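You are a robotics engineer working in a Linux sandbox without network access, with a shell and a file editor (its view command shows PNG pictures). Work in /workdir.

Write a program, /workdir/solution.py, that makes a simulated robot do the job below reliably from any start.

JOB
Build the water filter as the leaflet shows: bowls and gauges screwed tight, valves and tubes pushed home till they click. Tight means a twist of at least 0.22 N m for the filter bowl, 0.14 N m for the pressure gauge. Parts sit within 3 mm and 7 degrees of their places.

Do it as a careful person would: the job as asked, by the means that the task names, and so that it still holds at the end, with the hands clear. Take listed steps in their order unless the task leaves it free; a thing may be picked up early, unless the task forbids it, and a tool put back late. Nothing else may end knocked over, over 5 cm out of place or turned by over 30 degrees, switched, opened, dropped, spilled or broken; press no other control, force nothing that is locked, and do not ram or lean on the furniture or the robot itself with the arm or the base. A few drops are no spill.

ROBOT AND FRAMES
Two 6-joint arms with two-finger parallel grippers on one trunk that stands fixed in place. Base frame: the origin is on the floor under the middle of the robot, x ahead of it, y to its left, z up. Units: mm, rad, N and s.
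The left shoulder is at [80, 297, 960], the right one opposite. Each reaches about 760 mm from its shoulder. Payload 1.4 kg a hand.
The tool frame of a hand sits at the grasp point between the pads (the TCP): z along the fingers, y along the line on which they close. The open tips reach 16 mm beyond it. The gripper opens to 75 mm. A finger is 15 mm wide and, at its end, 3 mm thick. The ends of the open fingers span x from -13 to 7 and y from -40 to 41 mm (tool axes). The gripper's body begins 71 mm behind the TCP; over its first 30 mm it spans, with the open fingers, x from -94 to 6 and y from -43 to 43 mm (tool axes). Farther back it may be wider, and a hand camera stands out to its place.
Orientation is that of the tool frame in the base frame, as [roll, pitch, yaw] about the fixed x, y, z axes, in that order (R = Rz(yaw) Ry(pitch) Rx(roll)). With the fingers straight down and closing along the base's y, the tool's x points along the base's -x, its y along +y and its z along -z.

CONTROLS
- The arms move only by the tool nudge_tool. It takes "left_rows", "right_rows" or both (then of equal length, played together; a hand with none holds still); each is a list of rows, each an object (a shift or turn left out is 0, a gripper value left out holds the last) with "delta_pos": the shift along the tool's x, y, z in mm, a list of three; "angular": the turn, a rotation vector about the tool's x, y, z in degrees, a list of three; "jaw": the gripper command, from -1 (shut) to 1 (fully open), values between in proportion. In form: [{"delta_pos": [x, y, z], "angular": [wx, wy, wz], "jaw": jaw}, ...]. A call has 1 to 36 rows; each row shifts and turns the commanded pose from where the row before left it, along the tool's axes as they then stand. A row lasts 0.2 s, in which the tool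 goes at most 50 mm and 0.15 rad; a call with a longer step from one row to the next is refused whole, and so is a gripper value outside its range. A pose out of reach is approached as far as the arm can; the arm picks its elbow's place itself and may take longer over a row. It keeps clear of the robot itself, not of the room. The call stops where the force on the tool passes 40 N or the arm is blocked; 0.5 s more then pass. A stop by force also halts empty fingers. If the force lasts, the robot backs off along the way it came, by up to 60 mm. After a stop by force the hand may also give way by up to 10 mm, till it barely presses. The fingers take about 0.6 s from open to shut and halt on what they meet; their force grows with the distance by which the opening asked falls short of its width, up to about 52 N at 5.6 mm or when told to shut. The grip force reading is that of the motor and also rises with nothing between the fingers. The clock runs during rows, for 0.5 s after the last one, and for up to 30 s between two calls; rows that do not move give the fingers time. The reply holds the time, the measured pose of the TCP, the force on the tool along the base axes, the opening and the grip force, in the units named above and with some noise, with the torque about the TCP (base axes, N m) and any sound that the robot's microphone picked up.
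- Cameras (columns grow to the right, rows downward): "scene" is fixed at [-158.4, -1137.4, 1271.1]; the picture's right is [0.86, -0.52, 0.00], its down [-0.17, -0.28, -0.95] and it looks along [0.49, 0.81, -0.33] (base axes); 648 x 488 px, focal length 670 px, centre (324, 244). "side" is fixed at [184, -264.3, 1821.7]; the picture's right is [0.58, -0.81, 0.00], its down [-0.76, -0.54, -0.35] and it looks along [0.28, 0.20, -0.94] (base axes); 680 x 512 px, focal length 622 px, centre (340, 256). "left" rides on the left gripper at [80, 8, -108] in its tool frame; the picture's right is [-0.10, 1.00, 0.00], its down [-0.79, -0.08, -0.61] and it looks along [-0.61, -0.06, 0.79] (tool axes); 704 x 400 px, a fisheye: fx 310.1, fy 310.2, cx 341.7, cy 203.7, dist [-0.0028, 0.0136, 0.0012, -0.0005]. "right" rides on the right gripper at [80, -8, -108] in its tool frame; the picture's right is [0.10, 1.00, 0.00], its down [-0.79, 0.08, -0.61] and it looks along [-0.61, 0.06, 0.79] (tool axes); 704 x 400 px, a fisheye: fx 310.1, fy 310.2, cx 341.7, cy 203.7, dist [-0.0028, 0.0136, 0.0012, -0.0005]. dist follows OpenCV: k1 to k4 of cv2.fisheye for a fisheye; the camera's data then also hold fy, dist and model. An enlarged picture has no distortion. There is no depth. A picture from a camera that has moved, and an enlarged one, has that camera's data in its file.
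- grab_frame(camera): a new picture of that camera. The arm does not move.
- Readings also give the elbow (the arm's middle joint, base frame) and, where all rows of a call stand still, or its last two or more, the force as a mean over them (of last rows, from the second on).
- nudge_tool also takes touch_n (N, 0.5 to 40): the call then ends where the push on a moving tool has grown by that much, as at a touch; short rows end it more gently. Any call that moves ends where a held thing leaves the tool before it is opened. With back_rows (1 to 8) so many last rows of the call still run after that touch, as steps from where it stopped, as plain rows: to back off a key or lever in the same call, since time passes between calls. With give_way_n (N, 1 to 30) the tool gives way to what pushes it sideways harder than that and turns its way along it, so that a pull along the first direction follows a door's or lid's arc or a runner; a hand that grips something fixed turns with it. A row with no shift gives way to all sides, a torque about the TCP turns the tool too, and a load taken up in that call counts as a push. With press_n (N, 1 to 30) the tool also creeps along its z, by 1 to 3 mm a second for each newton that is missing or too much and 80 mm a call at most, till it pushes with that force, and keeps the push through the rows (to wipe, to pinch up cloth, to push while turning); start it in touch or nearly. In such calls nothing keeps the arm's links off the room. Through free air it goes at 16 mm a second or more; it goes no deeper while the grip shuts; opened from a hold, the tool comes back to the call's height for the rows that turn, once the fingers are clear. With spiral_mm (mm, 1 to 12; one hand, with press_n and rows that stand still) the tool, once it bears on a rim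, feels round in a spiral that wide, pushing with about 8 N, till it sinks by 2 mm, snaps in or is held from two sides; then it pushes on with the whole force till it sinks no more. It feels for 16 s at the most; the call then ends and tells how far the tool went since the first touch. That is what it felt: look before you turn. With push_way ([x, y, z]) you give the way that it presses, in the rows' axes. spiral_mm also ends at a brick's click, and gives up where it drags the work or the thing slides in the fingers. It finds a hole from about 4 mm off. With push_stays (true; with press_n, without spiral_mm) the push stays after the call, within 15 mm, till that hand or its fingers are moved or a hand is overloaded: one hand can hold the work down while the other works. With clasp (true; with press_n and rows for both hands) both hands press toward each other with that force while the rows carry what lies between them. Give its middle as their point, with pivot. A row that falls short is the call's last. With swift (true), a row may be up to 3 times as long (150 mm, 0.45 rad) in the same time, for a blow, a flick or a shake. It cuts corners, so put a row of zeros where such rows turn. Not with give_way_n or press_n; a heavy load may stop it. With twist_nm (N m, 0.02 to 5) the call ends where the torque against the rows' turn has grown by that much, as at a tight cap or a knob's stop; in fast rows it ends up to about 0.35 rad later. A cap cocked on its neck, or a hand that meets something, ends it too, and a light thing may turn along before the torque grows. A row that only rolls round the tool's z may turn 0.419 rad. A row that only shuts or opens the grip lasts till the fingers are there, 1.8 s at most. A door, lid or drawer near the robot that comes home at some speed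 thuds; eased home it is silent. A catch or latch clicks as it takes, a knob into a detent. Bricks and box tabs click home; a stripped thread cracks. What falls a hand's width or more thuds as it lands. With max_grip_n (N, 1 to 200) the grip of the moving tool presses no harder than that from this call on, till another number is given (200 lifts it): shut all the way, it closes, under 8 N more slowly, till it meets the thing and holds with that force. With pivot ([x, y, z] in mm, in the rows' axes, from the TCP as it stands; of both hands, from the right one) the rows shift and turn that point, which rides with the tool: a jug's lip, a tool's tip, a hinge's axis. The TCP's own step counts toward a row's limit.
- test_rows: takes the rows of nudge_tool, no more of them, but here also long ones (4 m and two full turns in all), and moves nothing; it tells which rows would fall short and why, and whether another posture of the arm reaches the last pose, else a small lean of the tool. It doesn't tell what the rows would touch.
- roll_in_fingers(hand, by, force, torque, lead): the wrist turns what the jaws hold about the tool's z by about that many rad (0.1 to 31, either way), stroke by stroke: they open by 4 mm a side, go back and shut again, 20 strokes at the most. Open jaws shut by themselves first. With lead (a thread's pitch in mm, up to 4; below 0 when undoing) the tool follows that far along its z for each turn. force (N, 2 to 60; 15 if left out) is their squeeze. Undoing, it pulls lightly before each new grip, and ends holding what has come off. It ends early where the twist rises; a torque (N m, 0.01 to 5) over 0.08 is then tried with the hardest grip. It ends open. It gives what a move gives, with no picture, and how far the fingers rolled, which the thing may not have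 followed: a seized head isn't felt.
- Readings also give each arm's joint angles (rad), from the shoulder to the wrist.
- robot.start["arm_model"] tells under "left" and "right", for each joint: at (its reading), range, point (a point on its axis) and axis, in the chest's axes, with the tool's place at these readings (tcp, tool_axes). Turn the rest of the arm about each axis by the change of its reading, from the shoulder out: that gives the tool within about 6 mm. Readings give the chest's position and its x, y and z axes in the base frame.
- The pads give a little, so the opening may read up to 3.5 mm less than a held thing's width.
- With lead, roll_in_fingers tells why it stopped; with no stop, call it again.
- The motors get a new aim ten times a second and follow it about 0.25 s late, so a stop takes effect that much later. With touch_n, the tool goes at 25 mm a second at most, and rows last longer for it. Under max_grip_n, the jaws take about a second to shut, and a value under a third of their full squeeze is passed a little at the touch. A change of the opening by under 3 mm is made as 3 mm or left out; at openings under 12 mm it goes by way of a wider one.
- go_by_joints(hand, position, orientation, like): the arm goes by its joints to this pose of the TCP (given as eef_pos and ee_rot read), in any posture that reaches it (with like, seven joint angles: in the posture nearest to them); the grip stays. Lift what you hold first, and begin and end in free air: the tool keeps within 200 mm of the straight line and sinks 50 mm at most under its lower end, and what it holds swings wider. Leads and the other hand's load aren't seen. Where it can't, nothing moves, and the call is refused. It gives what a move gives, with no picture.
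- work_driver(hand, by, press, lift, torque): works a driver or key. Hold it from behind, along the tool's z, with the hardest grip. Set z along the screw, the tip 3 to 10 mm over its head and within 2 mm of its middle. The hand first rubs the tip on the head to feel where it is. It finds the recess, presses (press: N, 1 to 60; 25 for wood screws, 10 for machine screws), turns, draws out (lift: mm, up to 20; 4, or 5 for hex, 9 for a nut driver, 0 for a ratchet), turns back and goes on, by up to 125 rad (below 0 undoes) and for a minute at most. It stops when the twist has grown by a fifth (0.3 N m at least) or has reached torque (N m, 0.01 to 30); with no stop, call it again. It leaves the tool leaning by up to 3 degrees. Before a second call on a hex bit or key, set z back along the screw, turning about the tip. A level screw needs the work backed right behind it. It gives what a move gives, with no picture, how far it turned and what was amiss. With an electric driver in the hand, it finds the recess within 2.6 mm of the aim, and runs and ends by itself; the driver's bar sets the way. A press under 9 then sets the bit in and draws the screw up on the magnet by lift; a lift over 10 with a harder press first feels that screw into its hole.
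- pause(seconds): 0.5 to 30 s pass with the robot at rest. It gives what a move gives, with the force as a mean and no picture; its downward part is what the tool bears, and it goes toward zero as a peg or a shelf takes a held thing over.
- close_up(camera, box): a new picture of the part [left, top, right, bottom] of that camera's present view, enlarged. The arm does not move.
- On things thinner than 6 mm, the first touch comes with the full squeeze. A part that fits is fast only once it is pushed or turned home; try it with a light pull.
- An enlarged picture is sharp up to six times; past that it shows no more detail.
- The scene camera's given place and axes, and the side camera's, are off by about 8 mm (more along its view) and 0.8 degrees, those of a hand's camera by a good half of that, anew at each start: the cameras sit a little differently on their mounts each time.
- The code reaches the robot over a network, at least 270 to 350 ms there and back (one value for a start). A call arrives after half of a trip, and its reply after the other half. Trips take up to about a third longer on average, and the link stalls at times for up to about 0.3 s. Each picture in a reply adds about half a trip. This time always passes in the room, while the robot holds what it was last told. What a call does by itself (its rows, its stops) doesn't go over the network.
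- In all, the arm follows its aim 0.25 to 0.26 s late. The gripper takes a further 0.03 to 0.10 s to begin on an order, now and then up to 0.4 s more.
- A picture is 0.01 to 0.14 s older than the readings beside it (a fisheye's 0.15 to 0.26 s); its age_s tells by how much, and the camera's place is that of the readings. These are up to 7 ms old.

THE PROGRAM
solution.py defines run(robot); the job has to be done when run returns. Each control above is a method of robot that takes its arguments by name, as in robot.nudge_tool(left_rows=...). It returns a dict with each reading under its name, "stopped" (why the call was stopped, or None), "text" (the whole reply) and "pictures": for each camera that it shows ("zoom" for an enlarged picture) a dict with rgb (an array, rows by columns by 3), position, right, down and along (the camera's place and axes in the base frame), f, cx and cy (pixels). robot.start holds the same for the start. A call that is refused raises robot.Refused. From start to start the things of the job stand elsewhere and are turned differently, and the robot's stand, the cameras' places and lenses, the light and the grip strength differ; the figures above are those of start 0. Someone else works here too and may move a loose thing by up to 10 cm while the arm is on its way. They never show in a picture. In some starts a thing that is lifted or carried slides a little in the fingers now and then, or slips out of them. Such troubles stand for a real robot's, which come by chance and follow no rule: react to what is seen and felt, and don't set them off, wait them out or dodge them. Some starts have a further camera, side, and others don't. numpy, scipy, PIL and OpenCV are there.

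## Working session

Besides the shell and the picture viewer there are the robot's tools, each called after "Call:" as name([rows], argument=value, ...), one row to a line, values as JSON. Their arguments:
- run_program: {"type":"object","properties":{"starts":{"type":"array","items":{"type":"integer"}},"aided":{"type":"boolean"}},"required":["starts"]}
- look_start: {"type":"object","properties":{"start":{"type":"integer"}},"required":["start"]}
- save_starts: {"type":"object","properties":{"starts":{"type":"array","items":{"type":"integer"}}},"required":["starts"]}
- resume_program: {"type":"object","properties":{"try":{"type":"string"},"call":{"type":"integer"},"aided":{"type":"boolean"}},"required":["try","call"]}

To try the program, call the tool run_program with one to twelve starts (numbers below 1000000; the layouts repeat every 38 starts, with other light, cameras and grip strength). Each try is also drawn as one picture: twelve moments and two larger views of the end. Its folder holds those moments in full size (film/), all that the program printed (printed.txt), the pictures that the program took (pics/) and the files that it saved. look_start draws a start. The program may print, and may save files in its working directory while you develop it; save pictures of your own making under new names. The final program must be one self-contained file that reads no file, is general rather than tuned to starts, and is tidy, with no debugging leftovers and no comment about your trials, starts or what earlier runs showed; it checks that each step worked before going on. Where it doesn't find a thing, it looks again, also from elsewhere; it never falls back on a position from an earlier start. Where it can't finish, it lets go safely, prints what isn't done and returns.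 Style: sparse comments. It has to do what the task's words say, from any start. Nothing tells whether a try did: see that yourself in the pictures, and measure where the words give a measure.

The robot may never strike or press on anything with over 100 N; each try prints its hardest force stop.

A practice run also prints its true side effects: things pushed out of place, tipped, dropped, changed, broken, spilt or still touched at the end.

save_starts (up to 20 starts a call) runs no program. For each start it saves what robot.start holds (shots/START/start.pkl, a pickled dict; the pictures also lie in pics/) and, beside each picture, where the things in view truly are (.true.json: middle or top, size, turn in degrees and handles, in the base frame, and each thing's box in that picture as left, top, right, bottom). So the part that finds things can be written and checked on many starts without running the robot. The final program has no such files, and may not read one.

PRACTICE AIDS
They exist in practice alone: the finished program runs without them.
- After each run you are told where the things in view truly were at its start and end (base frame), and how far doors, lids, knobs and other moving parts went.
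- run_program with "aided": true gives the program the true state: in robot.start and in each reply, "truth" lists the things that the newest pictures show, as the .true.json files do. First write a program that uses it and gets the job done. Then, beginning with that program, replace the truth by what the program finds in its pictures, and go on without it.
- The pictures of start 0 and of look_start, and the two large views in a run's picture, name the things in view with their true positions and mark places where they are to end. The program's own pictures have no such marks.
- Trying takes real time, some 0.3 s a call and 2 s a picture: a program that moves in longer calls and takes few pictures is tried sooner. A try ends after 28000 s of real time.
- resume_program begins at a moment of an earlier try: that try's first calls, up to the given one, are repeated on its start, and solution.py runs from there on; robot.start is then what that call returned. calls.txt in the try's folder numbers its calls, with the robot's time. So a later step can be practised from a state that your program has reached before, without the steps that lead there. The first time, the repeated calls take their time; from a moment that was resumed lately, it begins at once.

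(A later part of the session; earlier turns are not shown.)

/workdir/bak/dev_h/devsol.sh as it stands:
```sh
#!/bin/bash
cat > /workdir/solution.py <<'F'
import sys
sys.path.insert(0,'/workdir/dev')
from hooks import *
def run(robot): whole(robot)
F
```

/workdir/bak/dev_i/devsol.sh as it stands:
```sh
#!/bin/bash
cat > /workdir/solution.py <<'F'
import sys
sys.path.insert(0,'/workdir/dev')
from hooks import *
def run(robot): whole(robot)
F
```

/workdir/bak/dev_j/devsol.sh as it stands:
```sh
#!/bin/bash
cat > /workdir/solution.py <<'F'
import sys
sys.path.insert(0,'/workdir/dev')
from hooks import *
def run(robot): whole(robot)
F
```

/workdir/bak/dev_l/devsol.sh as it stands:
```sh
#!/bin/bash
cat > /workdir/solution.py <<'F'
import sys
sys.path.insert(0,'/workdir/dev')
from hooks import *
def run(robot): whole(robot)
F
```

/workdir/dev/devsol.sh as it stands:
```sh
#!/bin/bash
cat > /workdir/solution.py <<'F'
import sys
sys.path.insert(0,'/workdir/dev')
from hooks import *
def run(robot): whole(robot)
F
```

Call:
run_program(starts=[136,137,138,139,140,141,142,143,144,145,146,147])

```text
start 136: the program ran to its end; ended at 3246 s after 1390 calls; force stops 0; side effects: none; picture: runs/084_start136/film.png
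truly, at the start (base frame, mm): bowl gasket middle [465.0, -77.0, 755.0], turned -90.0 degrees; sediment cartridge middle [538.0, 101.0, 782.0], turned -153.0 degrees; bowl gasket middle [465.0, -165.0, 755.0], turned -90.0 degrees; carbon cartridge middle [468.0, 179.0, 782.0], turned -6.0 degrees; bowl gasket middle [465.0, -253.0, 755.0], turned -90.0 degrees; polishing cartridge middle [488.0, -1.0, 782.0], turned -172.0 degrees; filter bowl middle [501.0, -346.0, 767.0], turned -19.0 degrees; filter bowl middle [412.0, -443.0, 767.0], turned -48.0 degrees; filter bowl middle [465.0, -540.0, 767.0], turned 63.0 degrees; pressure gauge middle [464.0, 301.0, 757.0], turned -156.0 degrees; inlet valve middle [661.0, 205.0, 751.0], turned 68.0 degrees; inlet tube middle [542.0, -530.0, 781.0], turned -90.0 degrees; pressure gauge middle [398.0, 126.0, 757.0], turned 15.0 degrees; outlet valve middle [704.0, -531.0, 751.0], turned -83.0 degrees; outlet tube middle [598.0, -530.0, 781.0], turned -90.0 degrees
truly, at the end (base frame, mm): bowl gasket middle [623.0, -85.0, 773.0], turned -153.0 degrees; sediment cartridge middle [623.0, -85.0, 832.0], turned 176.0 degrees; bowl gasket middle [624.0, -165.0, 773.0], turned -165.0 degrees; carbon cartridge middle [624.0, -165.0, 832.0], turned -51.0 degrees; bowl gasket middle [624.0, -245.0, 773.0], turned -167.0 degrees; polishing cartridge middle [622.0, -245.0, 832.0], turned -166.0 degrees; filter bowl middle [623.0, -85.0, 839.0], turned 111.0 degrees; filter bowl middle [623.0, -165.0, 840.0], turned 178.0 degrees; filter bowl middle [623.0, -245.0, 840.0], turned -159.0 degrees; pressure gauge middle [644.0, -313.0, 787.0], turned -35.0 degrees; inlet valve middle [578.0, -17.0, 798.0], turned -91.0 degrees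; inlet tube middle [582.0, -17.0, 842.0], turned -60.0 degrees; pressure gauge middle [644.0, -17.0, 787.0], turned -68.0 degrees; outlet valve middle [578.0, -313.0, 798.0], turned -90.0 degrees; outlet tube middle [582.0, -313.0, 842.0], turned -70.0 degrees
The water filter is built.

start 137: the program ran to its end; ended at 3189 s after 1332 calls; force stops 0; side effects: none; picture: runs/084_start137/film.png
truly, at the start (base frame, mm): bowl gasket middle [365.0, 123.0, 755.0], turned -90.0 degrees; sediment cartridge middle [584.0, 495.0, 782.0], turned 150.0 degrees; bowl gasket middle [365.0, 35.0, 755.0], turned -90.0 degrees; carbon cartridge middle [398.0, 274.0, 782.0], turned 113.0 degrees; bowl gasket middle [365.0, -53.0, 755.0], turned -90.0 degrees; polishing cartridge middle [306.0, 221.0, 782.0], turned 57.0 degrees; filter bowl middle [470.0, -260.0, 767.0], turned -32.0 degrees; filter bowl middle [304.0, -160.0, 767.0], turned -75.0 degrees; filter bowl middle [643.0, -328.0, 767.0], turned 90.0 degrees; pressure gauge middle [381.0, 511.0, 757.0], turned -102.0 degrees; inlet valve middle [519.0, 303.0, 751.0], turned -95.0 degrees; inlet tube middle [442.0, -330.0, 781.0], turned -90.0 degrees; pressure gauge middle [305.0, 303.0, 757.0], turned -83.0 degrees; outlet valve middle [411.0, -151.0, 751.0], turned 60.0 degrees; outlet tube middle [498.0, -330.0, 781.0], turned -90.0 degrees
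truly, at the end (base frame, mm): bowl gasket middle [523.0, 115.0, 773.0], turned -30.0 degrees; sediment cartridge middle [523.0, 115.0, 832.0], turned 136.0 degrees; bowl gasket middle [523.0, 35.0, 773.0], turned -64.0 degrees; carbon cartridge middle [524.0, 35.0, 832.0], turned 113.0 degrees; bowl gasket middle [524.0, -45.0, 773.0], turned -139.0 degrees; polishing cartridge middle [523.0, -45.0, 832.0], turned 71.0 degrees; filter bowl middle [523.0, -45.0, 839.0], turned -175.0 degrees; filter bowl middle [523.0, 115.0, 839.0], turned -154.0 degrees; filter bowl middle [523.0, 35.0, 839.0], turned -130.0 degrees; pressure gauge middle [544.0, -113.0, 787.0], turned -86.0 degrees; inlet valve middle [478.0, 183.0, 798.0], turned -90.0 degrees; inlet tube middle [482.0, 183.0, 842.0], turned -75.0 degrees; pressure gauge middle [544.0, 183.0, 787.0], turned 128.0 degrees; outlet valve middle [478.0, -113.0, 798.0], turned -90.0 degrees; outlet tube middle [482.0, -113.0, 842.0], turned -89.0 degrees
Trying again: the gasket slipped out of the fingers.
Trying again: the gauge is not as it was.
The water filter is built.

start 138: the program ran to its end; ended at 3272 s after 1419 calls; force stops 0; side effects: none; picture: runs/084_start138/film.png
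truly, at the start (base frame, mm): bowl gasket middle [365.0, 23.0, 755.0], turned -90.0 degrees; sediment cartridge middle [575.0, 181.0, 782.0], turned 92.0 degrees; bowl gasket middle [365.0, -65.0, 755.0], turned -90.0 degrees; carbon cartridge middle [433.0, 360.0, 782.0], turned 70.0 degrees; bowl gasket middle [365.0, -153.0, 755.0], turned -90.0 degrees; polishing cartridge middle [376.0, 200.0, 782.0], turned 121.0 degrees; filter bowl middle [660.0, -393.0, 767.0], turned 23.0 degrees; filter bowl middle [444.0, -317.0, 767.0], turned 129.0 degrees; filter bowl middle [454.0, -483.0, 767.0], turned 168.0 degrees; pressure gauge middle [471.0, 198.0, 757.0], turned 82.0 degrees; inlet valve middle [401.0, 127.0, 751.0], turned 100.0 degrees; inlet tube middle [442.0, -430.0, 781.0], turned -90.0 degrees; pressure gauge middle [625.0, 260.0, 757.0], turned 124.0 degrees; outlet valve middle [327.0, -393.0, 751.0], turned -56.0 degrees; outlet tube middle [498.0, -430.0, 781.0], turned -90.0 degrees
truly, at the end (base frame, mm): bowl gasket middle [523.0, 15.0, 773.0], turned -17.0 degrees; sediment cartridge middle [522.0, 15.0, 832.0], turned 48.0 degrees; bowl gasket middle [523.0, -65.0, 773.0], turned 164.0 degrees; carbon cartridge middle [523.0, -65.0, 832.0], turned 26.0 degrees; bowl gasket middle [523.0, -145.0, 773.0], turned -61.0 degrees; polishing cartridge middle [524.0, -145.0, 832.0], turned 61.0 degrees; filter bowl middle [523.0, -65.0, 839.0], turned 166.0 degrees; filter bowl middle [523.0, 15.0, 839.0], turned -173.0 degrees; filter bowl middle [523.0, -145.0, 839.0], turned -74.0 degrees; pressure gauge middle [544.0, 83.0, 787.0], turned 7.0 degrees; inlet valve middle [478.0, 83.0, 798.0], turned -91.0 degrees; inlet tube middle [482.0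, 83.0, 842.0], turned -47.0 degrees; pressure gauge middle [544.0, -213.0, 787.0], turned 138.0 degrees; outlet valve middle [478.0, -213.0, 798.0], turned -90.0 degrees; outlet tube middle [482.0, -213.0, 842.0], turned -90.0 degrees
Trying again: the polishing cartridge has slid in the fingers.
Trying again: the bowl has slid in the fingers.
The water filter is built.

start 139: the program ran to its end; ended at 3385 s after 1411 calls; force stops 0; side effects: none; picture: runs/084_start139/film.png
truly, at the start (base frame, mm): bowl gasket middle [365.0, 123.0, 755.0], turned -90.0 degrees; sediment cartridge middle [405.0, 195.0, 782.0], turned -52.0 degrees; bowl gasket middle [365.0, 35.0, 755.0], turned -90.0 degrees; carbon cartridge middle [494.0, 364.0, 782.0], turned -32.0 degrees; bowl gasket middle [365.0, -53.0, 755.0], turned -90.0 degrees; polishing cartridge middle [579.0, 402.0, 782.0], turned -4.0 degrees; filter bowl middle [359.0, -379.0, 767.0], turned 41.0 degrees; filter bowl middle [466.0, -176.0, 767.0], turned 170.0 degrees; filter bowl middle [334.0, -147.0, 767.0], turned -32.0 degrees; pressure gauge middle [352.0, 322.0, 757.0], turned -166.0 degrees; inlet valve middle [437.0, 460.0, 751.0], turned -174.0 degrees; inlet tube middle [442.0, -330.0, 781.0], turned -90.0 degrees; pressure gauge middle [701.0, 402.0, 757.0], turned 75.0 degrees; outlet valve middle [526.0, -403.0, 751.0], turned -140.0 degrees; outlet tube middle [498.0, -330.0, 781.0], turned -90.0 degrees
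truly, at the end (base frame, mm): bowl gasket middle [523.0, 114.0, 773.0], turned -120.0 degrees; sediment cartridge middle [523.0, 115.0, 832.0], turned -51.0 degrees; bowl gasket middle [523.0, 36.0, 773.0], turned -44.0 degrees; carbon cartridge middle [523.0, 34.0, 832.0], turned -32.0 degrees; bowl gasket middle [523.0, -45.0, 773.0], turned -154.0 degrees; polishing cartridge middle [524.0, -45.0, 832.0], turned -64.0 degrees; filter bowl middle [523.0, -45.0, 839.0], turned -153.0 degrees; filter bowl middle [523.0, 115.0, 839.0], turned 65.0 degrees; filter bowl middle [523.0, 35.0, 839.0], turned 159.0 degrees; pressure gauge middle [544.0, 183.0, 787.0], turned -122.0 degrees; inlet valve middle [478.0, 183.0, 798.0], turned -91.0 degrees; inlet tube middle [482.0, 183.0, 842.0], turned -73.0 degrees; pressure gauge middle [544.0, -113.0, 787.0], turned 150.0 degrees; outlet valve middle [478.0, -113.0, 798.0], turned -90.0 degrees; outlet tube middle [482.0, -113.0, 842.0], turned -93.0 degrees
Trying again: the gauge does not get tight.
Trying again: the gauge does not come up.
The water filter is built.

start 140: the program ran to its end; ended at 3649 s after 1518 calls; force stops 0; side effects: none; picture: runs/084_start140/film.png
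truly, at the start (base frame, mm): bowl gasket middle [465.0, 123.0, 755.0], turned -90.0 degrees; sediment cartridge middle [493.0, 236.0, 782.0], turned 76.0 degrees; bowl gasket middle [465.0, 35.0, 755.0], turned -90.0 degrees; carbon cartridge middle [539.0, 7.0, 782.0], turned 145.0 degrees; bowl gasket middle [465.0, -53.0, 755.0], turned -90.0 degrees; polishing cartridge middle [627.0, 359.0, 782.0], turned 169.0 degrees; filter bowl middle [423.0, -268.0, 767.0], turned -155.0 degrees; filter bowl middle [385.0, -387.0, 767.0], turned 66.0 degrees; filter bowl middle [500.0, -417.0, 767.0], turned -160.0 degrees; pressure gauge middle [558.0, 299.0, 757.0], turned 70.0 degrees; inlet valve middle [678.0, 291.0, 751.0], turned -84.0 degrees; inlet tube middle [542.0, -330.0, 781.0], turned -90.0 degrees; pressure gauge middle [381.0, 284.0, 757.0], turned 145.0 degrees; outlet valve middle [457.0, -146.0, 751.0], turned 141.0 degrees; outlet tube middle [598.0, -330.0, 781.0], turned -90.0 degrees
truly, at the end (base frame, mm): bowl gasket middle [623.0, 115.0, 773.0], turned -29.0 degrees; sediment cartridge middle [624.0, 115.0, 832.0], turned 75.0 degrees; bowl gasket middle [622.0, 36.0, 773.0], turned -43.0 degrees; carbon cartridge middle [623.0, 35.0, 832.0], turned -90.0 degrees; bowl gasket middle [623.0, -45.0, 773.0], turned -163.0 degrees; polishing cartridge middle [622.0, -45.0, 832.0], turned 138.0 degrees; filter bowl middle [623.0, 115.0, 839.0], turned 81.0 degrees; filter bowl middle [623.0, -45.0, 839.0], turned -156.0 degrees; filter bowl middle [623.0, 35.0, 839.0], turned 176.0 degrees; pressure gauge middle [644.0, 183.0, 787.0], turned -20.0 degrees; inlet valve middle [578.0, 183.0, 798.0], turned -90.0 degrees; inlet tube middle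 [582.0, 183.0, 842.0], turned -77.0 degrees; pressure gauge middle [644.0, -113.0, 787.0], turned 131.0 degrees; outlet valve middle [578.0, -113.0, 798.0], turned -90.0 degrees; outlet tube middle [582.0, -113.0, 842.0], turned -91.0 degrees
Trying again: the hand is held back.
The water filter is built.

start 141: the program ran to its end; ended at 2924 s after 1245 calls; force stops 0; side effects: none; picture: runs/084_start141/film.png
truly, at the start (base frame, mm): bowl gasket middle [365.0, 123.0, 755.0], turned -90.0 degrees; sediment cartridge middle [418.0, 352.0, 782.0], turned -70.0 degrees; bowl gasket middle [365.0, 35.0, 755.0], turned -90.0 degrees; carbon cartridge middle [354.0, 224.0, 782.0], turned 96.0 degrees; bowl gasket middle [365.0, -53.0, 755.0], turned -90.0 degrees; polishing cartridge middle [448.0, 433.0, 782.0], turned 120.0 degrees; filter bowl middle [537.0, -399.0, 767.0], turned 159.0 degrees; filter bowl middle [322.0, -231.0, 767.0], turned -104.0 degrees; filter bowl middle [514.0, -226.0, 767.0], turned -138.0 degrees; pressure gauge middle [720.0, 300.0, 757.0], turned -28.0 degrees; inlet valve middle [348.0, 334.0, 751.0], turned 16.0 degrees; inlet tube middle [442.0, -330.0, 781.0], turned -90.0 degrees; pressure gauge middle [313.0, 493.0, 757.0], turned 169.0 degrees; outlet valve middle [423.0, -10.0, 751.0], turned 121.0 degrees; outlet tube middle [498.0, -330.0, 781.0], turned -90.0 degrees
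truly, at the end (base frame, mm): bowl gasket middle [523.0, 116.0, 773.0], turned -120.0 degrees; sediment cartridge middle [523.0, 115.0, 832.0], turned -86.0 degrees; bowl gasket middle [523.0, 35.0, 773.0], turned -45.0 degrees; carbon cartridge middle [522.0, 35.0, 832.0], turned 67.0 degrees; bowl gasket middle [524.0, -45.0, 773.0], turned -153.0 degrees; polishing cartridge middle [522.0, -45.0, 832.0], turned 120.0 degrees; filter bowl middle [523.0, -45.0, 840.0], turned -76.0 degrees; filter bowl middle [523.0, 35.0, 839.0], turned -170.0 degrees; filter bowl middle [523.0, 115.0, 840.0], turned 147.0 degrees; pressure gauge middle [544.0, 183.0, 787.0], turned -65.0 degrees; inlet valve middle [478.0, 183.0, 798.0], turned -91.0 degrees; inlet tube middle [482.0, 183.0, 842.0], turned -78.0 degrees; pressure gauge middle [544.0, -113.0, 787.0], turned -162.0 degrees; outlet valve middle [478.0, -113.0, 798.0], turned -90.0 degrees; outlet tube middle [482.0, -113.0, 842.0], turned -90.0 degrees
The water filter is built.

start 142: the program ran to its end; ended at 2851 s after 1240 calls; force stops 0; side effects: none; picture: runs/084_start142/film.png
truly, at the start (base frame, mm): bowl gasket middle [365.0, -27.0, 755.0], turned -90.0 degrees; sediment cartridge middle [465.0, 259.0, 782.0], turned -19.0 degrees; bowl gasket middle [365.0, -115.0, 755.0], turned -90.0 degrees; carbon cartridge middle [596.0, 205.0, 782.0], turned 111.0 degrees; bowl gasket middle [365.0, -203.0, 755.0], turned -90.0 degrees; polishing cartridge middle [613.0, 280.0, 782.0], turned 107.0 degrees; filter bowl middle [331.0, -412.0, 767.0], turned -87.0 degrees; filter bowl middle [600.0, -499.0, 767.0], turned 64.0 degrees; filter bowl middle [361.0, -295.0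, 767.0], turned -10.0 degrees; pressure gauge middle [372.0, 343.0, 757.0], turned -122.0 degrees; inlet valve middle [314.0, 111.0, 751.0], turned -115.0 degrees; inlet tube middle [442.0, -480.0, 781.0], turned -90.0 degrees; pressure gauge middle [399.0, 97.0, 757.0], turned 157.0 degrees; outlet valve middle [395.0, -600.0, 751.0], turned -139.0 degrees; outlet tube middle [498.0, -480.0, 781.0], turned -90.0 degrees
truly, at the end (base frame, mm): bowl gasket middle [523.0, -35.0, 773.0], turned -165.0 degrees; sediment cartridge middle [522.0, -35.0, 832.0], turned -65.0 degrees; bowl gasket middle [524.0, -115.0, 773.0], turned -62.0 degrees; carbon cartridge middle [523.0, -116.0, 832.0], turned 96.0 degrees; bowl gasket middle [524.0, -195.0, 773.0], turned -76.0 degrees; polishing cartridge middle [524.0, -195.0, 832.0], turned 147.0 degrees; filter bowl middle [523.0, -115.0, 839.0], turned 162.0 degrees; filter bowl middle [523.0, -195.0, 840.0], turned -131.0 degrees; filter bowl middle [523.0, -35.0, 840.0], turned 169.0 degrees; pressure gauge middle [544.0, -263.0, 787.0], turned -62.0 degrees; inlet valve middle [478.0, 33.0, 798.0], turned -91.0 degrees; inlet tube middle [482.0, 33.0, 842.0], turned -90.0 degrees; pressure gauge middle [544.0, 33.0, 787.0], turned 22.0 degrees; outlet valve middle [478.0, -263.0, 798.0], turned -89.0 degrees; outlet tube middle [482.0, -263.0, 842.0], turned -90.0 degrees
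The water filter is built.

start 143: the program ran to its end; ended at 4250 s after 1805 calls; force stops 0; side effects: none; picture: runs/084_start143/film.png
truly, at the start (base frame, mm): bowl gasket middle [465.0, 73.0, 755.0], turned -90.0 degrees; sediment cartridge middle [691.0, 248.0, 782.0], turned 128.0 degrees; bowl gasket middle [465.0, -15.0, 755.0], turned -90.0 degrees; carbon cartridge middle [441.0, 452.0, 782.0], turned -147.0 degrees; bowl gasket middle [465.0, -103.0, 755.0], turned -90.0 degrees; polishing cartridge middle [531.0, 453.0, 782.0], turned 148.0 degrees; filter bowl middle [482.0, -289.0, 767.0], turned 56.0 degrees; filter bowl middle [760.0, -327.0, 767.0], turned -36.0 degrees; filter bowl middle [657.0, -465.0, 767.0], turned 173.0 degrees; pressure gauge middle [458.0, 158.0, 757.0], turned -119.0 degrees; inlet valve middle [503.0, 344.0, 751.0], turned -145.0 degrees; inlet tube middle [542.0, -380.0, 781.0], turned -90.0 degrees; pressure gauge middle [490.0, 253.0, 757.0], turned 16.0 degrees; outlet valve middle [382.0, -63.0, 751.0], turned 147.0 degrees; outlet tube middle [598.0, -380.0, 781.0], turned -90.0 degrees
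truly, at the end (base frame, mm): bowl gasket middle [623.0, 65.0, 773.0], turned -32.0 degrees; sediment cartridge middle [622.0, 65.0, 832.0], turned 132.0 degrees; bowl gasket middle [624.0, -15.0, 773.0], turned -17.0 degrees; carbon cartridge middle [623.0, -14.0, 832.0], turned -162.0 degrees; bowl gasket middle [623.0, -95.0, 773.0], turned -158.0 degrees; polishing cartridge middle [624.0, -95.0, 832.0], turned 133.0 degrees; filter bowl middle [623.0, 65.0, 840.0], turned -168.0 degrees; filter bowl middle [623.0, -15.0, 839.0], turned 120.0 degrees; filter bowl middle [623.0, -95.0, 839.0], turned -18.0 degrees; pressure gauge middle [644.0, 133.0, 787.0], turned -179.0 degrees; inlet valve middle [578.0, 133.0, 798.0], turned -90.0 degrees; inlet tube middle [582.0, 133.0, 842.0], turned -45.0 degrees; pressure gauge middle [644.0, -163.0, 787.0], turned 104.0 degrees; outlet valve middle [578.0, -163.0, 798.0], turned -90.0 degrees; outlet tube middle [582.0, -163.0, 842.0], turned -90.0 degrees
Trying again: the part could not be lined up.
Trying again: the gauge is not as it was.
Trying again: the gauge slipped out of the fingers.
Trying again: no gauge can be taken.
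Trying again: no gauge can be taken.
Trying again: no gauge can be taken.
Trying again: the outlet valve is not as it was.
The water filter is built.

start 144: the program ran to its end; ended at 3139 s after 1348 calls; force stops 0; side effects: none; picture: runs/084_start144/film.png
truly, at the start (base frame, mm): bowl gasket middle [365.0, 73.0, 755.0], turned -90.0 degrees; sediment cartridge middle [301.0, 362.0, 782.0], turned -99.0 degrees; bowl gasket middle [365.0, -15.0, 755.0], turned -90.0 degrees; carbon cartridge middle [686.0, 325.0, 782.0], turned -53.0 degrees; bowl gasket middle [365.0, -103.0, 755.0], turned -90.0 degrees; polishing cartridge middle [378.0, 346.0, 782.0], turned 23.0 degrees; filter bowl middle [616.0, -449.0, 767.0], turned -3.0 degrees; filter bowl middle [489.0, -269.0, 767.0], turned 179.0 degrees; filter bowl middle [443.0, -483.0, 767.0], turned 164.0 degrees; pressure gauge middle [510.0, 244.0, 757.0], turned 19.0 degrees; inlet valve middle [365.0, 186.0, 751.0], turned 69.0 degrees; inlet tube middle [442.0, -380.0, 781.0], turned -90.0 degrees; pressure gauge middle [405.0, 272.0, 757.0], turned -92.0 degrees; outlet valve middle [288.0, -295.0, 751.0], turned 178.0 degrees; outlet tube middle [498.0, -380.0, 781.0], turned -90.0 degrees
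truly, at the end (base frame, mm): bowl gasket middle [522.0, 66.0, 773.0], turned 0.0 degrees; sediment cartridge middle [522.0, 65.0, 832.0], turned -174.0 degrees; bowl gasket middle [523.0, -15.0, 773.0], turned -150.0 degrees; carbon cartridge middle [524.0, -15.0, 832.0], turned -53.0 degrees; bowl gasket middle [523.0, -95.0, 773.0], turned 104.0 degrees; polishing cartridge middle [523.0, -95.0, 832.0], turned -37.0 degrees; filter bowl middle [523.0, -15.0, 839.0], turned 171.0 degrees; filter bowl middle [523.0, 65.0, 839.0], turned 50.0 degrees; filter bowl middle [523.0, -95.0, 839.0], turned -77.0 degrees; pressure gauge middle [544.0, 133.0, 787.0], turned 5.0 degrees; inlet valve middle [478.0, 133.0, 798.0], turned -90.0 degrees; inlet tube middle [482.0, 133.0, 842.0], turned -45.0 degrees; pressure gauge middle [544.0, -163.0, 787.0], turned -68.0 degrees; outlet valve middle [478.0, -163.0, 798.0], turned -90.0 degrees; outlet tube middle [482.0, -163.0, 842.0], turned -91.0 degrees
Trying again: the gauge is not as it was.
The water filter is built.

start 145: the program ran to its end; ended at 2966 s after 1282 calls; force stops 0; side effects: none; picture: runs/084_start145/film.png
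truly, at the start (base frame, mm): bowl gasket middle [415.0, 73.0, 755.0], turned -90.0 degrees; sediment cartridge middle [524.0, 355.0, 782.0], turned -83.0 degrees; bowl gasket middle [415.0, -15.0, 755.0], turned -90.0 degrees; carbon cartridge middle [473.0, 233.0, 782.0], turned -4.0 degrees; bowl gasket middle [415.0, -103.0, 755.0], turned -90.0 degrees; polishing cartridge middle [390.0, 193.0, 782.0], turned 33.0 degrees; filter bowl middle [537.0, -284.0, 767.0], turned 41.0 degrees; filter bowl middle [411.0, -367.0, 767.0], turned -98.0 degrees; filter bowl middle [378.0, -192.0, 767.0], turned -42.0 degrees; pressure gauge middle [398.0, 355.0, 757.0], turned 126.0 degrees; inlet valve middle [544.0, 235.0, 751.0], turned -137.0 degrees; inlet tube middle [492.0, -380.0, 781.0], turned -90.0 degrees; pressure gauge middle [733.0, 268.0, 757.0], turned -54.0 degrees; outlet valve middle [674.0, -331.0, 751.0], turned -52.0 degrees; outlet tube middle [548.0, -380.0, 781.0], turned -90.0 degrees
truly, at the end (base frame, mm): bowl gasket middle [573.0, 65.0, 773.0], turned -22.0 degrees; sediment cartridge middle [573.0, 64.0, 832.0], turned -113.0 degrees; bowl gasket middle [572.0, -15.0, 773.0], turned -138.0 degrees; carbon cartridge middle [574.0, -15.0, 832.0], turned -49.0 degrees; bowl gasket middle [573.0, -95.0, 773.0], turned -151.0 degrees; polishing cartridge middle [574.0, -95.0, 832.0], turned 8.0 degrees; filter bowl middle [573.0, -15.0, 839.0], turned 160.0 degrees; filter bowl middle [573.0, -95.0, 840.0], turned 177.0 degrees; filter bowl middle [573.0, 65.0, 839.0], turned -175.0 degrees; pressure gauge middle [594.0, -163.0, 787.0], turned 148.0 degrees; inlet valve middle [528.0, 133.0, 798.0], turned -90.0 degrees; inlet tube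 middle [532.0, 133.0, 842.0], turned -45.0 degrees; pressure gauge middle [594.0, 133.0, 787.0], turned -129.0 degrees; outlet valve middle [528.0, -163.0, 798.0], turned -90.0 degrees; outlet tube middle [532.0, -163.0, 842.0], turned -89.0 degrees
The water filter is built.

start 146: the program ran to its end; ended at 3163 s after 1347 calls; force stops 0; side effects: none; picture: runs/084_start146/film.png
truly, at the start (base frame, mm): bowl gasket middle [415.0, -27.0, 755.0], turned -90.0 degrees; sediment cartridge middle [641.0, 185.0, 782.0], turned -116.0 degrees; bowl gasket middle [415.0, -115.0, 755.0], turned -90.0 degrees; carbon cartridge middle [709.0, 146.0, 782.0], turned -46.0 degrees; bowl gasket middle [415.0, -203.0, 755.0], turned -90.0 degrees; polishing cartridge middle [565.0, 281.0, 782.0], turned 25.0 degrees; filter bowl middle [448.0, -354.0, 767.0], turned -57.0 degrees; filter bowl middle [353.0, -364.0, 767.0], turned -79.0 degrees; filter bowl middle [641.0, -436.0, 767.0], turned 62.0 degrees; pressure gauge middle [376.0, 96.0, 757.0], turned 167.0 degrees; inlet valve middle [465.0, 230.0, 751.0], turned 74.0 degrees; inlet tube middle [492.0, -480.0, 781.0], turned -90.0 degrees; pressure gauge middle [541.0, 187.0, 757.0], turned 173.0 degrees; outlet valve middle [559.0, -591.0, 751.0], turned -157.0 degrees; outlet tube middle [548.0, -480.0, 781.0], turned -90.0 degrees
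truly, at the end (base frame, mm): bowl gasket middle [573.0, -36.0, 773.0], turned -153.0 degrees; sediment cartridge middle [573.0, -35.0, 832.0], turned -145.0 degrees; bowl gasket middle [574.0, -115.0, 773.0], turned -164.0 degrees; carbon cartridge middle [572.0, -115.0, 832.0], turned 14.0 degrees; bowl gasket middle [573.0, -195.0, 773.0], turned -165.0 degrees; polishing cartridge middle [572.0, -195.0, 832.0], turned 33.0 degrees; filter bowl middle [573.0, -35.0, 839.0], turned 160.0 degrees; filter bowl middle [573.0, -195.0, 839.0], turned 162.0 degrees; filter bowl middle [573.0, -115.0, 839.0], turned -144.0 degrees; pressure gauge middle [594.0, -263.0, 787.0], turned -163.0 degrees; inlet valve middle [528.0, 33.0, 798.0], turned -90.0 degrees; inlet tube middle [532.0, 33.0, 842.0], turned -76.0 degrees; pressure gauge middle [594.0, 33.0, 787.0], turned 98.0 degrees; outlet valve middle [528.0, -263.0, 798.0], turned -90.0 degrees; outlet tube middle [532.0, -263.0, 842.0], turned -66.0 degrees
The water filter is built.

start 147: the program ran to its end; ended at 3329 s after 1405 calls; force stops 0; side effects: none; picture: runs/084_start147/film.png
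truly, at the start (base frame, mm): bowl gasket middle [415.0, 123.0, 755.0], turned -90.0 degrees; sediment cartridge middle [608.0, 519.0, 782.0], turned -66.0 degrees; bowl gasket middle [415.0, 35.0, 755.0], turned -90.0 degrees; carbon cartridge middle [525.0, 425.0, 782.0], turned -52.0 degrees; bowl gasket middle [415.0, -53.0, 755.0], turned -90.0 degrees; polishing cartridge middle [386.0, 276.0, 782.0], turned -80.0 degrees; filter bowl middle [415.0, -198.0, 767.0], turned 106.0 degrees; filter bowl middle [439.0, -345.0, 804.0], turned 77.0 degrees; filter bowl middle [687.0, -264.0, 767.0], turned -56.0 degrees; pressure gauge middle [461.0, 278.0, 757.0], turned -101.0 degrees; inlet valve middle [378.0, 209.0, 751.0], turned -58.0 degrees; inlet tube middle [492.0, -330.0, 781.0], turned -90.0 degrees; pressure gauge middle [400.0, 362.0, 757.0], turned -73.0 degrees; outlet valve middle [502.0, -413.0, 751.0], turned -1.0 degrees; outlet tube middle [548.0, -330.0, 781.0], turned -90.0 degrees
truly, at the end (base frame, mm): bowl gasket middle [573.0, 115.0, 773.0], turned -1.0 degrees; sediment cartridge middle [574.0, 115.0, 832.0], turned -65.0 degrees; bowl gasket middle [573.0, 35.0, 773.0], turned -31.0 degrees; carbon cartridge middle [573.0, 34.0, 832.0], turned -50.0 degrees; bowl gasket middle [574.0, -44.0, 773.0], turned -137.0 degrees; polishing cartridge middle [573.0, -46.0, 832.0], turned -141.0 degrees; filter bowl middle [573.0, 115.0, 840.0], turned -137.0 degrees; filter bowl middle [573.0, -45.0, 839.0], turned 74.0 degrees; filter bowl middle [573.0, 35.0, 839.0], turned 175.0 degrees; pressure gauge middle [594.0, 183.0, 787.0], turned 170.0 degrees; inlet valve middle [528.0, 183.0, 798.0], turned -90.0 degrees; inlet tube middle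 [532.0, 183.0, 842.0], turned -76.0 degrees; pressure gauge middle [594.0, -113.0, 787.0], turned -58.0 degrees; outlet valve middle [528.0, -113.0, 798.0], turned -90.0 degrees; outlet tube middle [532.0, -113.0, 842.0], turned -72.0 degrees
The water filter is built.
```

```bash
cd /workdir; dev/devsol.sh; cat solution.py
```

```text
import sys
sys.path.insert(0,'/workdir/dev')
from hooks import *
def run(robot): whole(robot)
```

View /workdir/runs/084_start143/film.png

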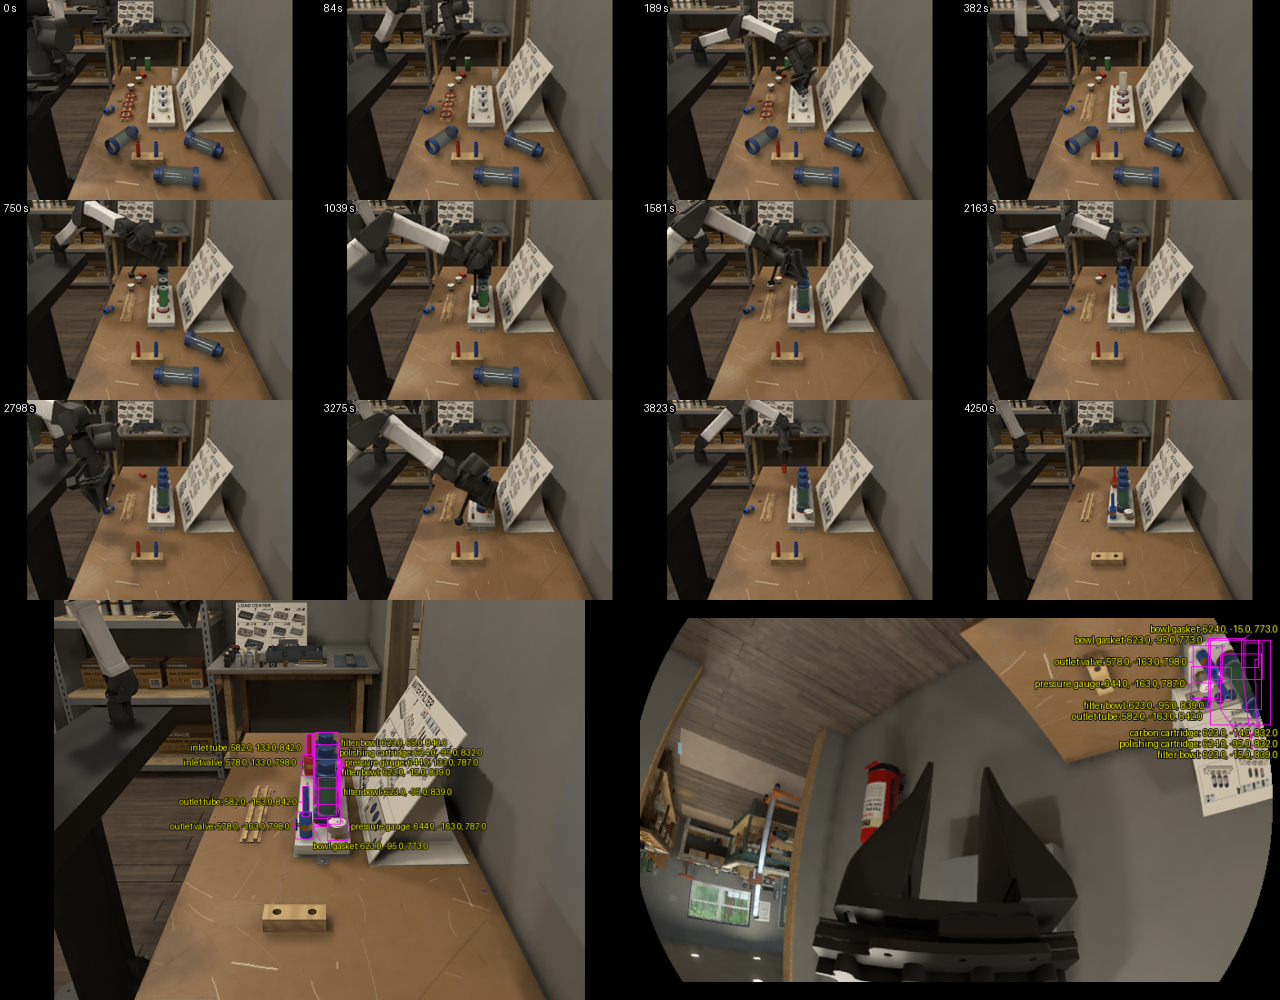

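Call:
run_program(starts=[139,143], aided=true)

```text
start 139: the program ran to its end; ended at 3061 s after 1306 calls; force stops 0; side effects: none; picture: runs/085_start139/film.png
truly, at the start (base frame, mm): bowl gasket middle [365.0, 123.0, 755.0], turned -90.0 degrees; sediment cartridge middle [405.0, 195.0, 782.0], turned -52.0 degrees; bowl gasket middle [365.0, 35.0, 755.0], turned -90.0 degrees; carbon cartridge middle [494.0, 364.0, 782.0], turned -32.0 degrees; bowl gasket middle [365.0, -53.0, 755.0], turned -90.0 degrees; polishing cartridge middle [579.0, 402.0, 782.0], turned -4.0 degrees; filter bowl middle [359.0, -379.0, 767.0], turned 41.0 degrees; filter bowl middle [466.0, -176.0, 767.0], turned 170.0 degrees; filter bowl middle [334.0, -147.0, 767.0], turned -32.0 degrees; pressure gauge middle [352.0, 322.0, 757.0], turned -166.0 degrees; inlet valve middle [437.0, 460.0, 751.0], turned -174.0 degrees; inlet tube middle [442.0, -330.0, 781.0], turned -90.0 degrees; pressure gauge middle [701.0, 402.0, 757.0], turned 75.0 degrees; outlet valve middle [526.0, -403.0, 751.0], turned -140.0 degrees; outlet tube middle [498.0, -330.0, 781.0], turned -90.0 degrees
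truly, at the end (base frame, mm): bowl gasket middle [523.0, 115.0, 773.0], turned -121.0 degrees; sediment cartridge middle [522.0, 115.0, 832.0], turned -53.0 degrees; bowl gasket middle [522.0, 35.0, 773.0], turned -41.0 degrees; carbon cartridge middle [522.0, 35.0, 832.0], turned -32.0 degrees; bowl gasket middle [524.0, -45.0, 773.0], turned -161.0 degrees; polishing cartridge middle [523.0, -45.0, 832.0], turned -64.0 degrees; filter bowl middle [523.0, -45.0, 839.0], turned 145.0 degrees; filter bowl middle [523.0, 115.0, 839.0], turned 12.0 degrees; filter bowl middle [523.0, 35.0, 840.0], turned 130.0 degrees; pressure gauge middle [544.0, 183.0, 787.0], turned -137.0 degrees; inlet valve middle [478.0, 183.0, 798.0], turned -91.0 degrees; inlet tube middle [482.0, 183.0, 842.0], turned -74.0 degrees; pressure gauge middle [544.0, -113.0, 787.0], turned 149.0 degrees; outlet valve middle [478.0, -113.0, 798.0], turned -90.0 degrees; outlet tube middle [482.0, -113.0, 842.0], turned -89.0 degrees
Trying again: the part could not be lined up.
Trying again: the bowl is not as it was.
Trying again: the bowl has slid in the fingers.
The water filter is built.

start 143: the program ran to its end; ended at 4028 s after 1716 calls; force stops 0; side effects: none; picture: runs/085_start143/film.png
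truly, at the start (base frame, mm): bowl gasket middle [465.0, 73.0, 755.0], turned -90.0 degrees; sediment cartridge middle [691.0, 248.0, 782.0], turned 128.0 degrees; bowl gasket middle [465.0, -15.0, 755.0], turned -90.0 degrees; carbon cartridge middle [441.0, 452.0, 782.0], turned -147.0 degrees; bowl gasket middle [465.0, -103.0, 755.0], turned -90.0 degrees; polishing cartridge middle [531.0, 453.0, 782.0], turned 148.0 degrees; filter bowl middle [482.0, -289.0, 767.0], turned 56.0 degrees; filter bowl middle [760.0, -327.0, 767.0], turned -36.0 degrees; filter bowl middle [657.0, -465.0, 767.0], turned 173.0 degrees; pressure gauge middle [458.0, 158.0, 757.0], turned -119.0 degrees; inlet valve middle [503.0, 344.0, 751.0], turned -145.0 degrees; inlet tube middle [542.0, -380.0, 781.0], turned -90.0 degrees; pressure gauge middle [490.0, 253.0, 757.0], turned 16.0 degrees; outlet valve middle [382.0, -63.0, 751.0], turned 147.0 degrees; outlet tube middle [598.0, -380.0, 781.0], turned -90.0 degrees
truly, at the end (base frame, mm): bowl gasket middle [623.0, 65.0, 773.0], turned -30.0 degrees; sediment cartridge middle [623.0, 65.0, 832.0], turned 128.0 degrees; bowl gasket middle [624.0, -15.0, 773.0], turned -154.0 degrees; carbon cartridge middle [623.0, -16.0, 832.0], turned -162.0 degrees; bowl gasket middle [622.0, -95.0, 773.0], turned -155.0 degrees; polishing cartridge middle [624.0, -95.0, 832.0], turned 134.0 degrees; filter bowl middle [623.0, 65.0, 840.0], turned -121.0 degrees; filter bowl middle [623.0, -15.0, 839.0], turned 138.0 degrees; filter bowl middle [623.0, -95.0, 839.0], turned 175.0 degrees; pressure gauge middle [644.0, 133.0, 787.0], turned 178.0 degrees; inlet valve middle [578.0, 133.0, 798.0], turned -90.0 degrees; inlet tube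 middle [582.0, 133.0, 842.0], turned -39.0 degrees; pressure gauge middle [644.0, -163.0, 787.0], turned 46.0 degrees; outlet valve middle [578.0, -163.0, 798.0], turned -91.0 degrees; outlet tube middle [582.0, -163.0, 842.0], turned -90.0 degrees
Trying again: the gasket slipped out of the fingers.
The water filter is built.
```

```bash
cd /workdir; grep -n "TROUBLE" runs/085_*/log.txt | cut -c1-160; n=$(grep -n "plan gauge" runs/085_start139/log.txt | head -1 | cut -d: -f1); tail -n +$n runs/085_start139/log.txt | grep "twist\|wrench\|check\|TROUBLE\|entered\|lower" | cut -c1-150 | head -90
```

```text
runs/085_start139/log.txt:187:[ 275   726s] TROUBLE Trouble the part could not be lined up
runs/085_start139/log.txt:303:[ 542  1521s] TROUBLE Trouble the bowl is not as it was
runs/085_start139/log.txt:331:[ 588  1667s] TROUBLE Trouble the bowl has slid in the fingers
runs/085_start143/log.txt:125:[ 219   560s] TROUBLE Trouble the gasket slipped out of the fingers
[ 740  2109s] entered gauge 7 calls
[ 741  2111s]    lower to 4.0 got [0.4 0.1 3.7] F [ 6.6 -0.3  1.7] M [ 0.13  0.19 -0.02] gap 38.6 grip 55.3
[ 744  2115s] wrench left z [ 0.82 -0.38 -0.42] span 60 0.6s
[ 753  2134s]    twist 0.09 F [-5.9 -3.5  2.8] M [-0.07  0.15  0.05] gap 39.4 grip 17.0
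[ 760  2151s]    twist 0.09 F [-6.4 -2.2  4.9] M [0.05 0.04 0.04] gap 39.0 grip 15.8
[ 768  2169s]    twist 0.11 F [-6.2 -2.1  6.5] M [-0.02  0.19  0.06] gap 39.0 grip 17.1
[ 775  2185s]    twist 0.13 F [-6.  -2.8  4.3] M [-0.03  0.22  0.08] gap 39.0 grip 16.4
[ 783  2199s]    twist 0.10 F [-5.8 -1.9  6.2] M [0.04 0.24 0.06] gap 39.0 grip 17.7
[ 789  2213s]    twist 0.09 F [-5.7 -3.2  1.2] M [-0.14  0.26  0.05] gap 39.0 grip 16.5
[ 795  2230s]    twist 0.13 F [-6.2 -2.9  2.4] M [-0.01  0.21  0.08] gap 39.0 grip 16.4
[ 801  2244s]    twist 0.02 F [0.8 0.5 4.3] M [-0.02  0.21  0.03] gap 39.0 grip 17.1
[ 809  2260s]    twist 0.10 F [-5.4 -1.5  5.3] M [0.01 0.27 0.06] gap 39.0 grip 16.1
[ 817  2280s]    twist 0.07 F [-5.7 -2.2  3.5] M [-0.09  0.27  0.03] gap 39.4 grip 16.1
[ 825  2299s]    twist 0.09 F [-5.2 -2.7  4.5] M [-0.04  0.27  0.05] gap 39.0 grip 16.9
[ 833  2314s]    twist 0.07 F [-4.4 -2.1  4.4] M [-0.13  0.19  0.04] gap 39.0 grip 15.5
[ 842  2331s]    twist 0.09 F [-5.5 -2.6  3.5] M [-0.04  0.16  0.05] gap 39.0 grip 17.1
[ 850  2348s]    twist 0.10 F [-4.9 -3.1  4.4] M [-0.06  0.24  0.06] gap 39.0 grip 16.1
[ 858  2366s]    twist 0.16 F [-6.9 -3.   4.6] M [0.07 0.23 0.11] gap 39.0 grip 17.0
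[ 865  2385s]    twist 0.15 F [-5.6 -5.6  3.5] M [-0.03  0.25  0.11] gap 39.0 grip 17.2
[ 873  2404s]    twist 0.11 F [-4.5 -2.   3.9] M [-0.07  0.23  0.08] gap 39.0 grip 15.9
[ 881  2425s]    twist 0.11 F [-5.6 -2.3  4.6] M [-0.08  0.27  0.07] gap 39.0 grip 16.7
[ 890  2446s]    twist 0.38 F [-5.6 -4.2  3.7] M [-0.01  0.12  0.34] gap 39.0 grip 16.8
[ 898  2464s]    twist 0.31 F [-5.  -6.8  1.8] M [0.06 0.28 0.27] gap 39.0 grip 16.6
[ 902  2469s] check gauge True [0. 0. 0. 0. 0. 0.] TRUE [ 29. 148.  47.] yaw -137.0 tilt 0 want [ 29.2 148.   47. ]
[ 928  2547s]    lower to -3.0 got [ 1.8 -2.3  2.2] F [-6.3  8.9  4.5] M [ 0.07  0.1  -0.02] gap 38.6 grip 56.2
[ 954  2608s] entered gauge 9 calls
[ 955  2610s]    lower to 4.0 got [ 1.2 -0.6  3.9] F [ 8.6 -1.2  1.1] M [-0.17  0.3   0.06] gap 38.6 grip 55.9
[ 958  2615s] wrench right z [ 0.    0.77 -0.64] span 45 0.5s
[ 966  2631s]    twist 0.12 F [5.7 0.6 0.6] M [-0.04 -0.03  0.1 ] gap 39.0 grip 17.5
[ 972  2643s]    twist 0.15 F [4.3 0.8 1. ] M [-0.09 -0.08  0.13] gap 39.0 grip 16.2
[ 978  2655s]    twist 0.11 F [ 2.2 -0.6  5.4] M [-0.09 -0.08  0.1 ] gap 39.0 grip 16.6
[ 984  2666s]    twist 0.10 F [ 9.5  3.5 -1.2] M [0.05 0.05 0.07] gap 39.0 grip 16.3
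[ 992  2681s]    twist 0.13 F [ 4.5  0.2 -0.2] M [-0.1  -0.12  0.11] gap 39.0 grip 16.8
[ 998  2695s]    twist 0.14 F [ 4.  -0.2  4.4] M [-0.1  -0.12  0.12] gap 39.0 grip 15.9
[1004  2710s]    twist 0.09 F [4.2 1.4 0.1] M [ 0.   -0.1   0.08] gap 39.0 grip 16.9
[1012  2726s]    twist 0.07 F [ 4.2 -0.2  1.4] M [ 0.01 -0.09  0.05] gap 39.0 grip 16.0
[1018  2738s]    twist 0.08 F [5.6 1.1 0. ] M [-0.02 -0.09  0.06] gap 39.0 grip 16.6
[1024  2750s]    twist 0.14 F [7.5 3.2 0.4] M [-0.11  0.    0.12] gap 39.0 grip 16.5
[1030  2761s]    twist 0.10 F [4.  1.1 2.9] M [-0.11 -0.1   0.09] gap 39.0 grip 16.6
[1036  2775s]    twist 0.11 F [12.2  3.9 -0.7] M [-0.06  0.02  0.07] gap 39.0 grip 16.9
[1042  2788s]    twist 0.13 F [4.6 0.  3.2] M [-0.09  0.01  0.11] gap 39.0 grip 16.7
[1049  2802s]    twist 0.11 F [ 0.9 -2.4  5.3] M [ 0.05 -0.1   0.1 ] gap 39.0 grip 16.4
[1057  2817s]    twist 0.09 F [5.2 1.2 2.2] M [-0.11  0.    0.07] gap 39.0 grip 17.0
[1063  2830s]    twist 0.10 F [1.7 0.8 0. ] M [-0.03 -0.19  0.1 ] gap 39.0 grip 16.6
[1069  2845s]    twist 0.12 F [10.2  3.1  0.4] M [-0.02 -0.01  0.09] gap 39.0 grip 16.3
[1077  2863s]    twist 0.12 F [5.9 1.4 0.5] M [-0.03 -0.06  0.1 ] gap 39.0 grip 17.1
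[1083  2877s]    twist 0.10 F [ 2.1 -2.5  5.3] M [-0.01 -0.07  0.08] gap 39.0 grip 16.2
[1089  2891s]    twist 0.16 F [13.6  4.9 -1.4] M [0.03 0.11 0.12] gap 39.0 grip 16.6
[1096  2910s]    twist 0.11 F [ 2.5 -0.3  4.5] M [-0.06 -0.04  0.1 ] gap 39.0 grip 17.0
[1102  2924s]    twist 0.10 F [8.3 2.5 1.3] M [-0.14 -0.11  0.07] gap 39.0 grip 17.0
[1108  2936s]    twist 0.14 F [ 2.  -1.   4.8] M [-0.05 -0.1   0.13] gap 39.0 grip 16.1
[1114  2949s]    twist 0.44 F [7.3 1.1 0.8] M [-0.01  0.08  0.41] gap 39.0 grip 17.5
[1121  2963s]    twist 0.39 F [8.2 1.9 0. ] M [0.   0.17 0.36] gap 39.0 grip 16.2
[1125  2969s] check gauge True [0. 0. 0. 0. 0. 0.] TRUE [  29. -148.   47.] yaw 149.0 tilt 0 want [  29.2 -148.    47. ]
[1142  3011s]    lower to -3.0 got [ 4.4 -0.   0.2] F [-1.6 -1.2  4.4] M [-0.02  0.11  0.03] gap 25.0 grip 56.3
[1166  3065s] entered inlet valve 7 calls
[1167  3067s]    lower to 0.0 got [-1.7  0.1  1.5] F [-5.8  2.   4.9] M [-0.06  0.1  -0.02] gap 24.6 grip 55.7
[1175  3087s] check inlet valve True [0. 0. 0. 0. 0. 0.] TRUE [-37. 148.  58.] yaw -91.0 tilt 0 want [-32.7 148.   58. ]
[1192  3140s]    lower to -3.0 got [ 0.7 -0.7 -0.8] F [-5.1 -1.2  6.5] M [-0.01  0.08 -0.02] gap 25.0 grip 55.8
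[1214  3187s]    lower to -3.0 got [-0.3  2.8  0.9] F [-0.5 -0.2  5. ] M [-0.07  0.04  0.08] gap 24.6 grip 56.2
[1238  3230s] entered outlet valve 7 calls
[1239  3233s]    lower to 0.0 got [ 0.  -0.2  1.3] F [-0.2 -1.2  4.7] M [-0.01  0.08  0.04] gap 24.2 grip 55.9
[1246  3251s] check outlet valve True [0. 0. 0. 0. 0. 0.] TRUE [ -37. -148.   58.] yaw -90.0 tilt 0 want [ -32.7 -148.    58. ]
[1266  3305s] entered inlet tube 6 calls
[1267  3308s]    lower to 1.0 got [1.1 0.7 1.5] F [1.9 2.5 1.8] M [-0.02  0.07 -0.02] gap 11.3 grip 56.0
[1276  3344s] check inlet tube True [0. 0. 0. 0. 0. 0.] TRUE [-33. 148. 102.] yaw -74.0 tilt 0 want [-32.7 148.  101.5]
[1296  3394s] entered outlet tube 6 calls
[1297  3396s]    lower to 1.0 got [ 0.6 -0.   1.7] F [2.5 1.3 3.6] M [-0.01  0.05  0.04] gap 11.3 grip 55.7
[1304  3414s] check outlet tube True [0. 0. 0. 0. 0. 0.] TRUE [ -33. -148.  102.] yaw -89.0 tilt 0 want [ -32.7 -148.   101.5]
```

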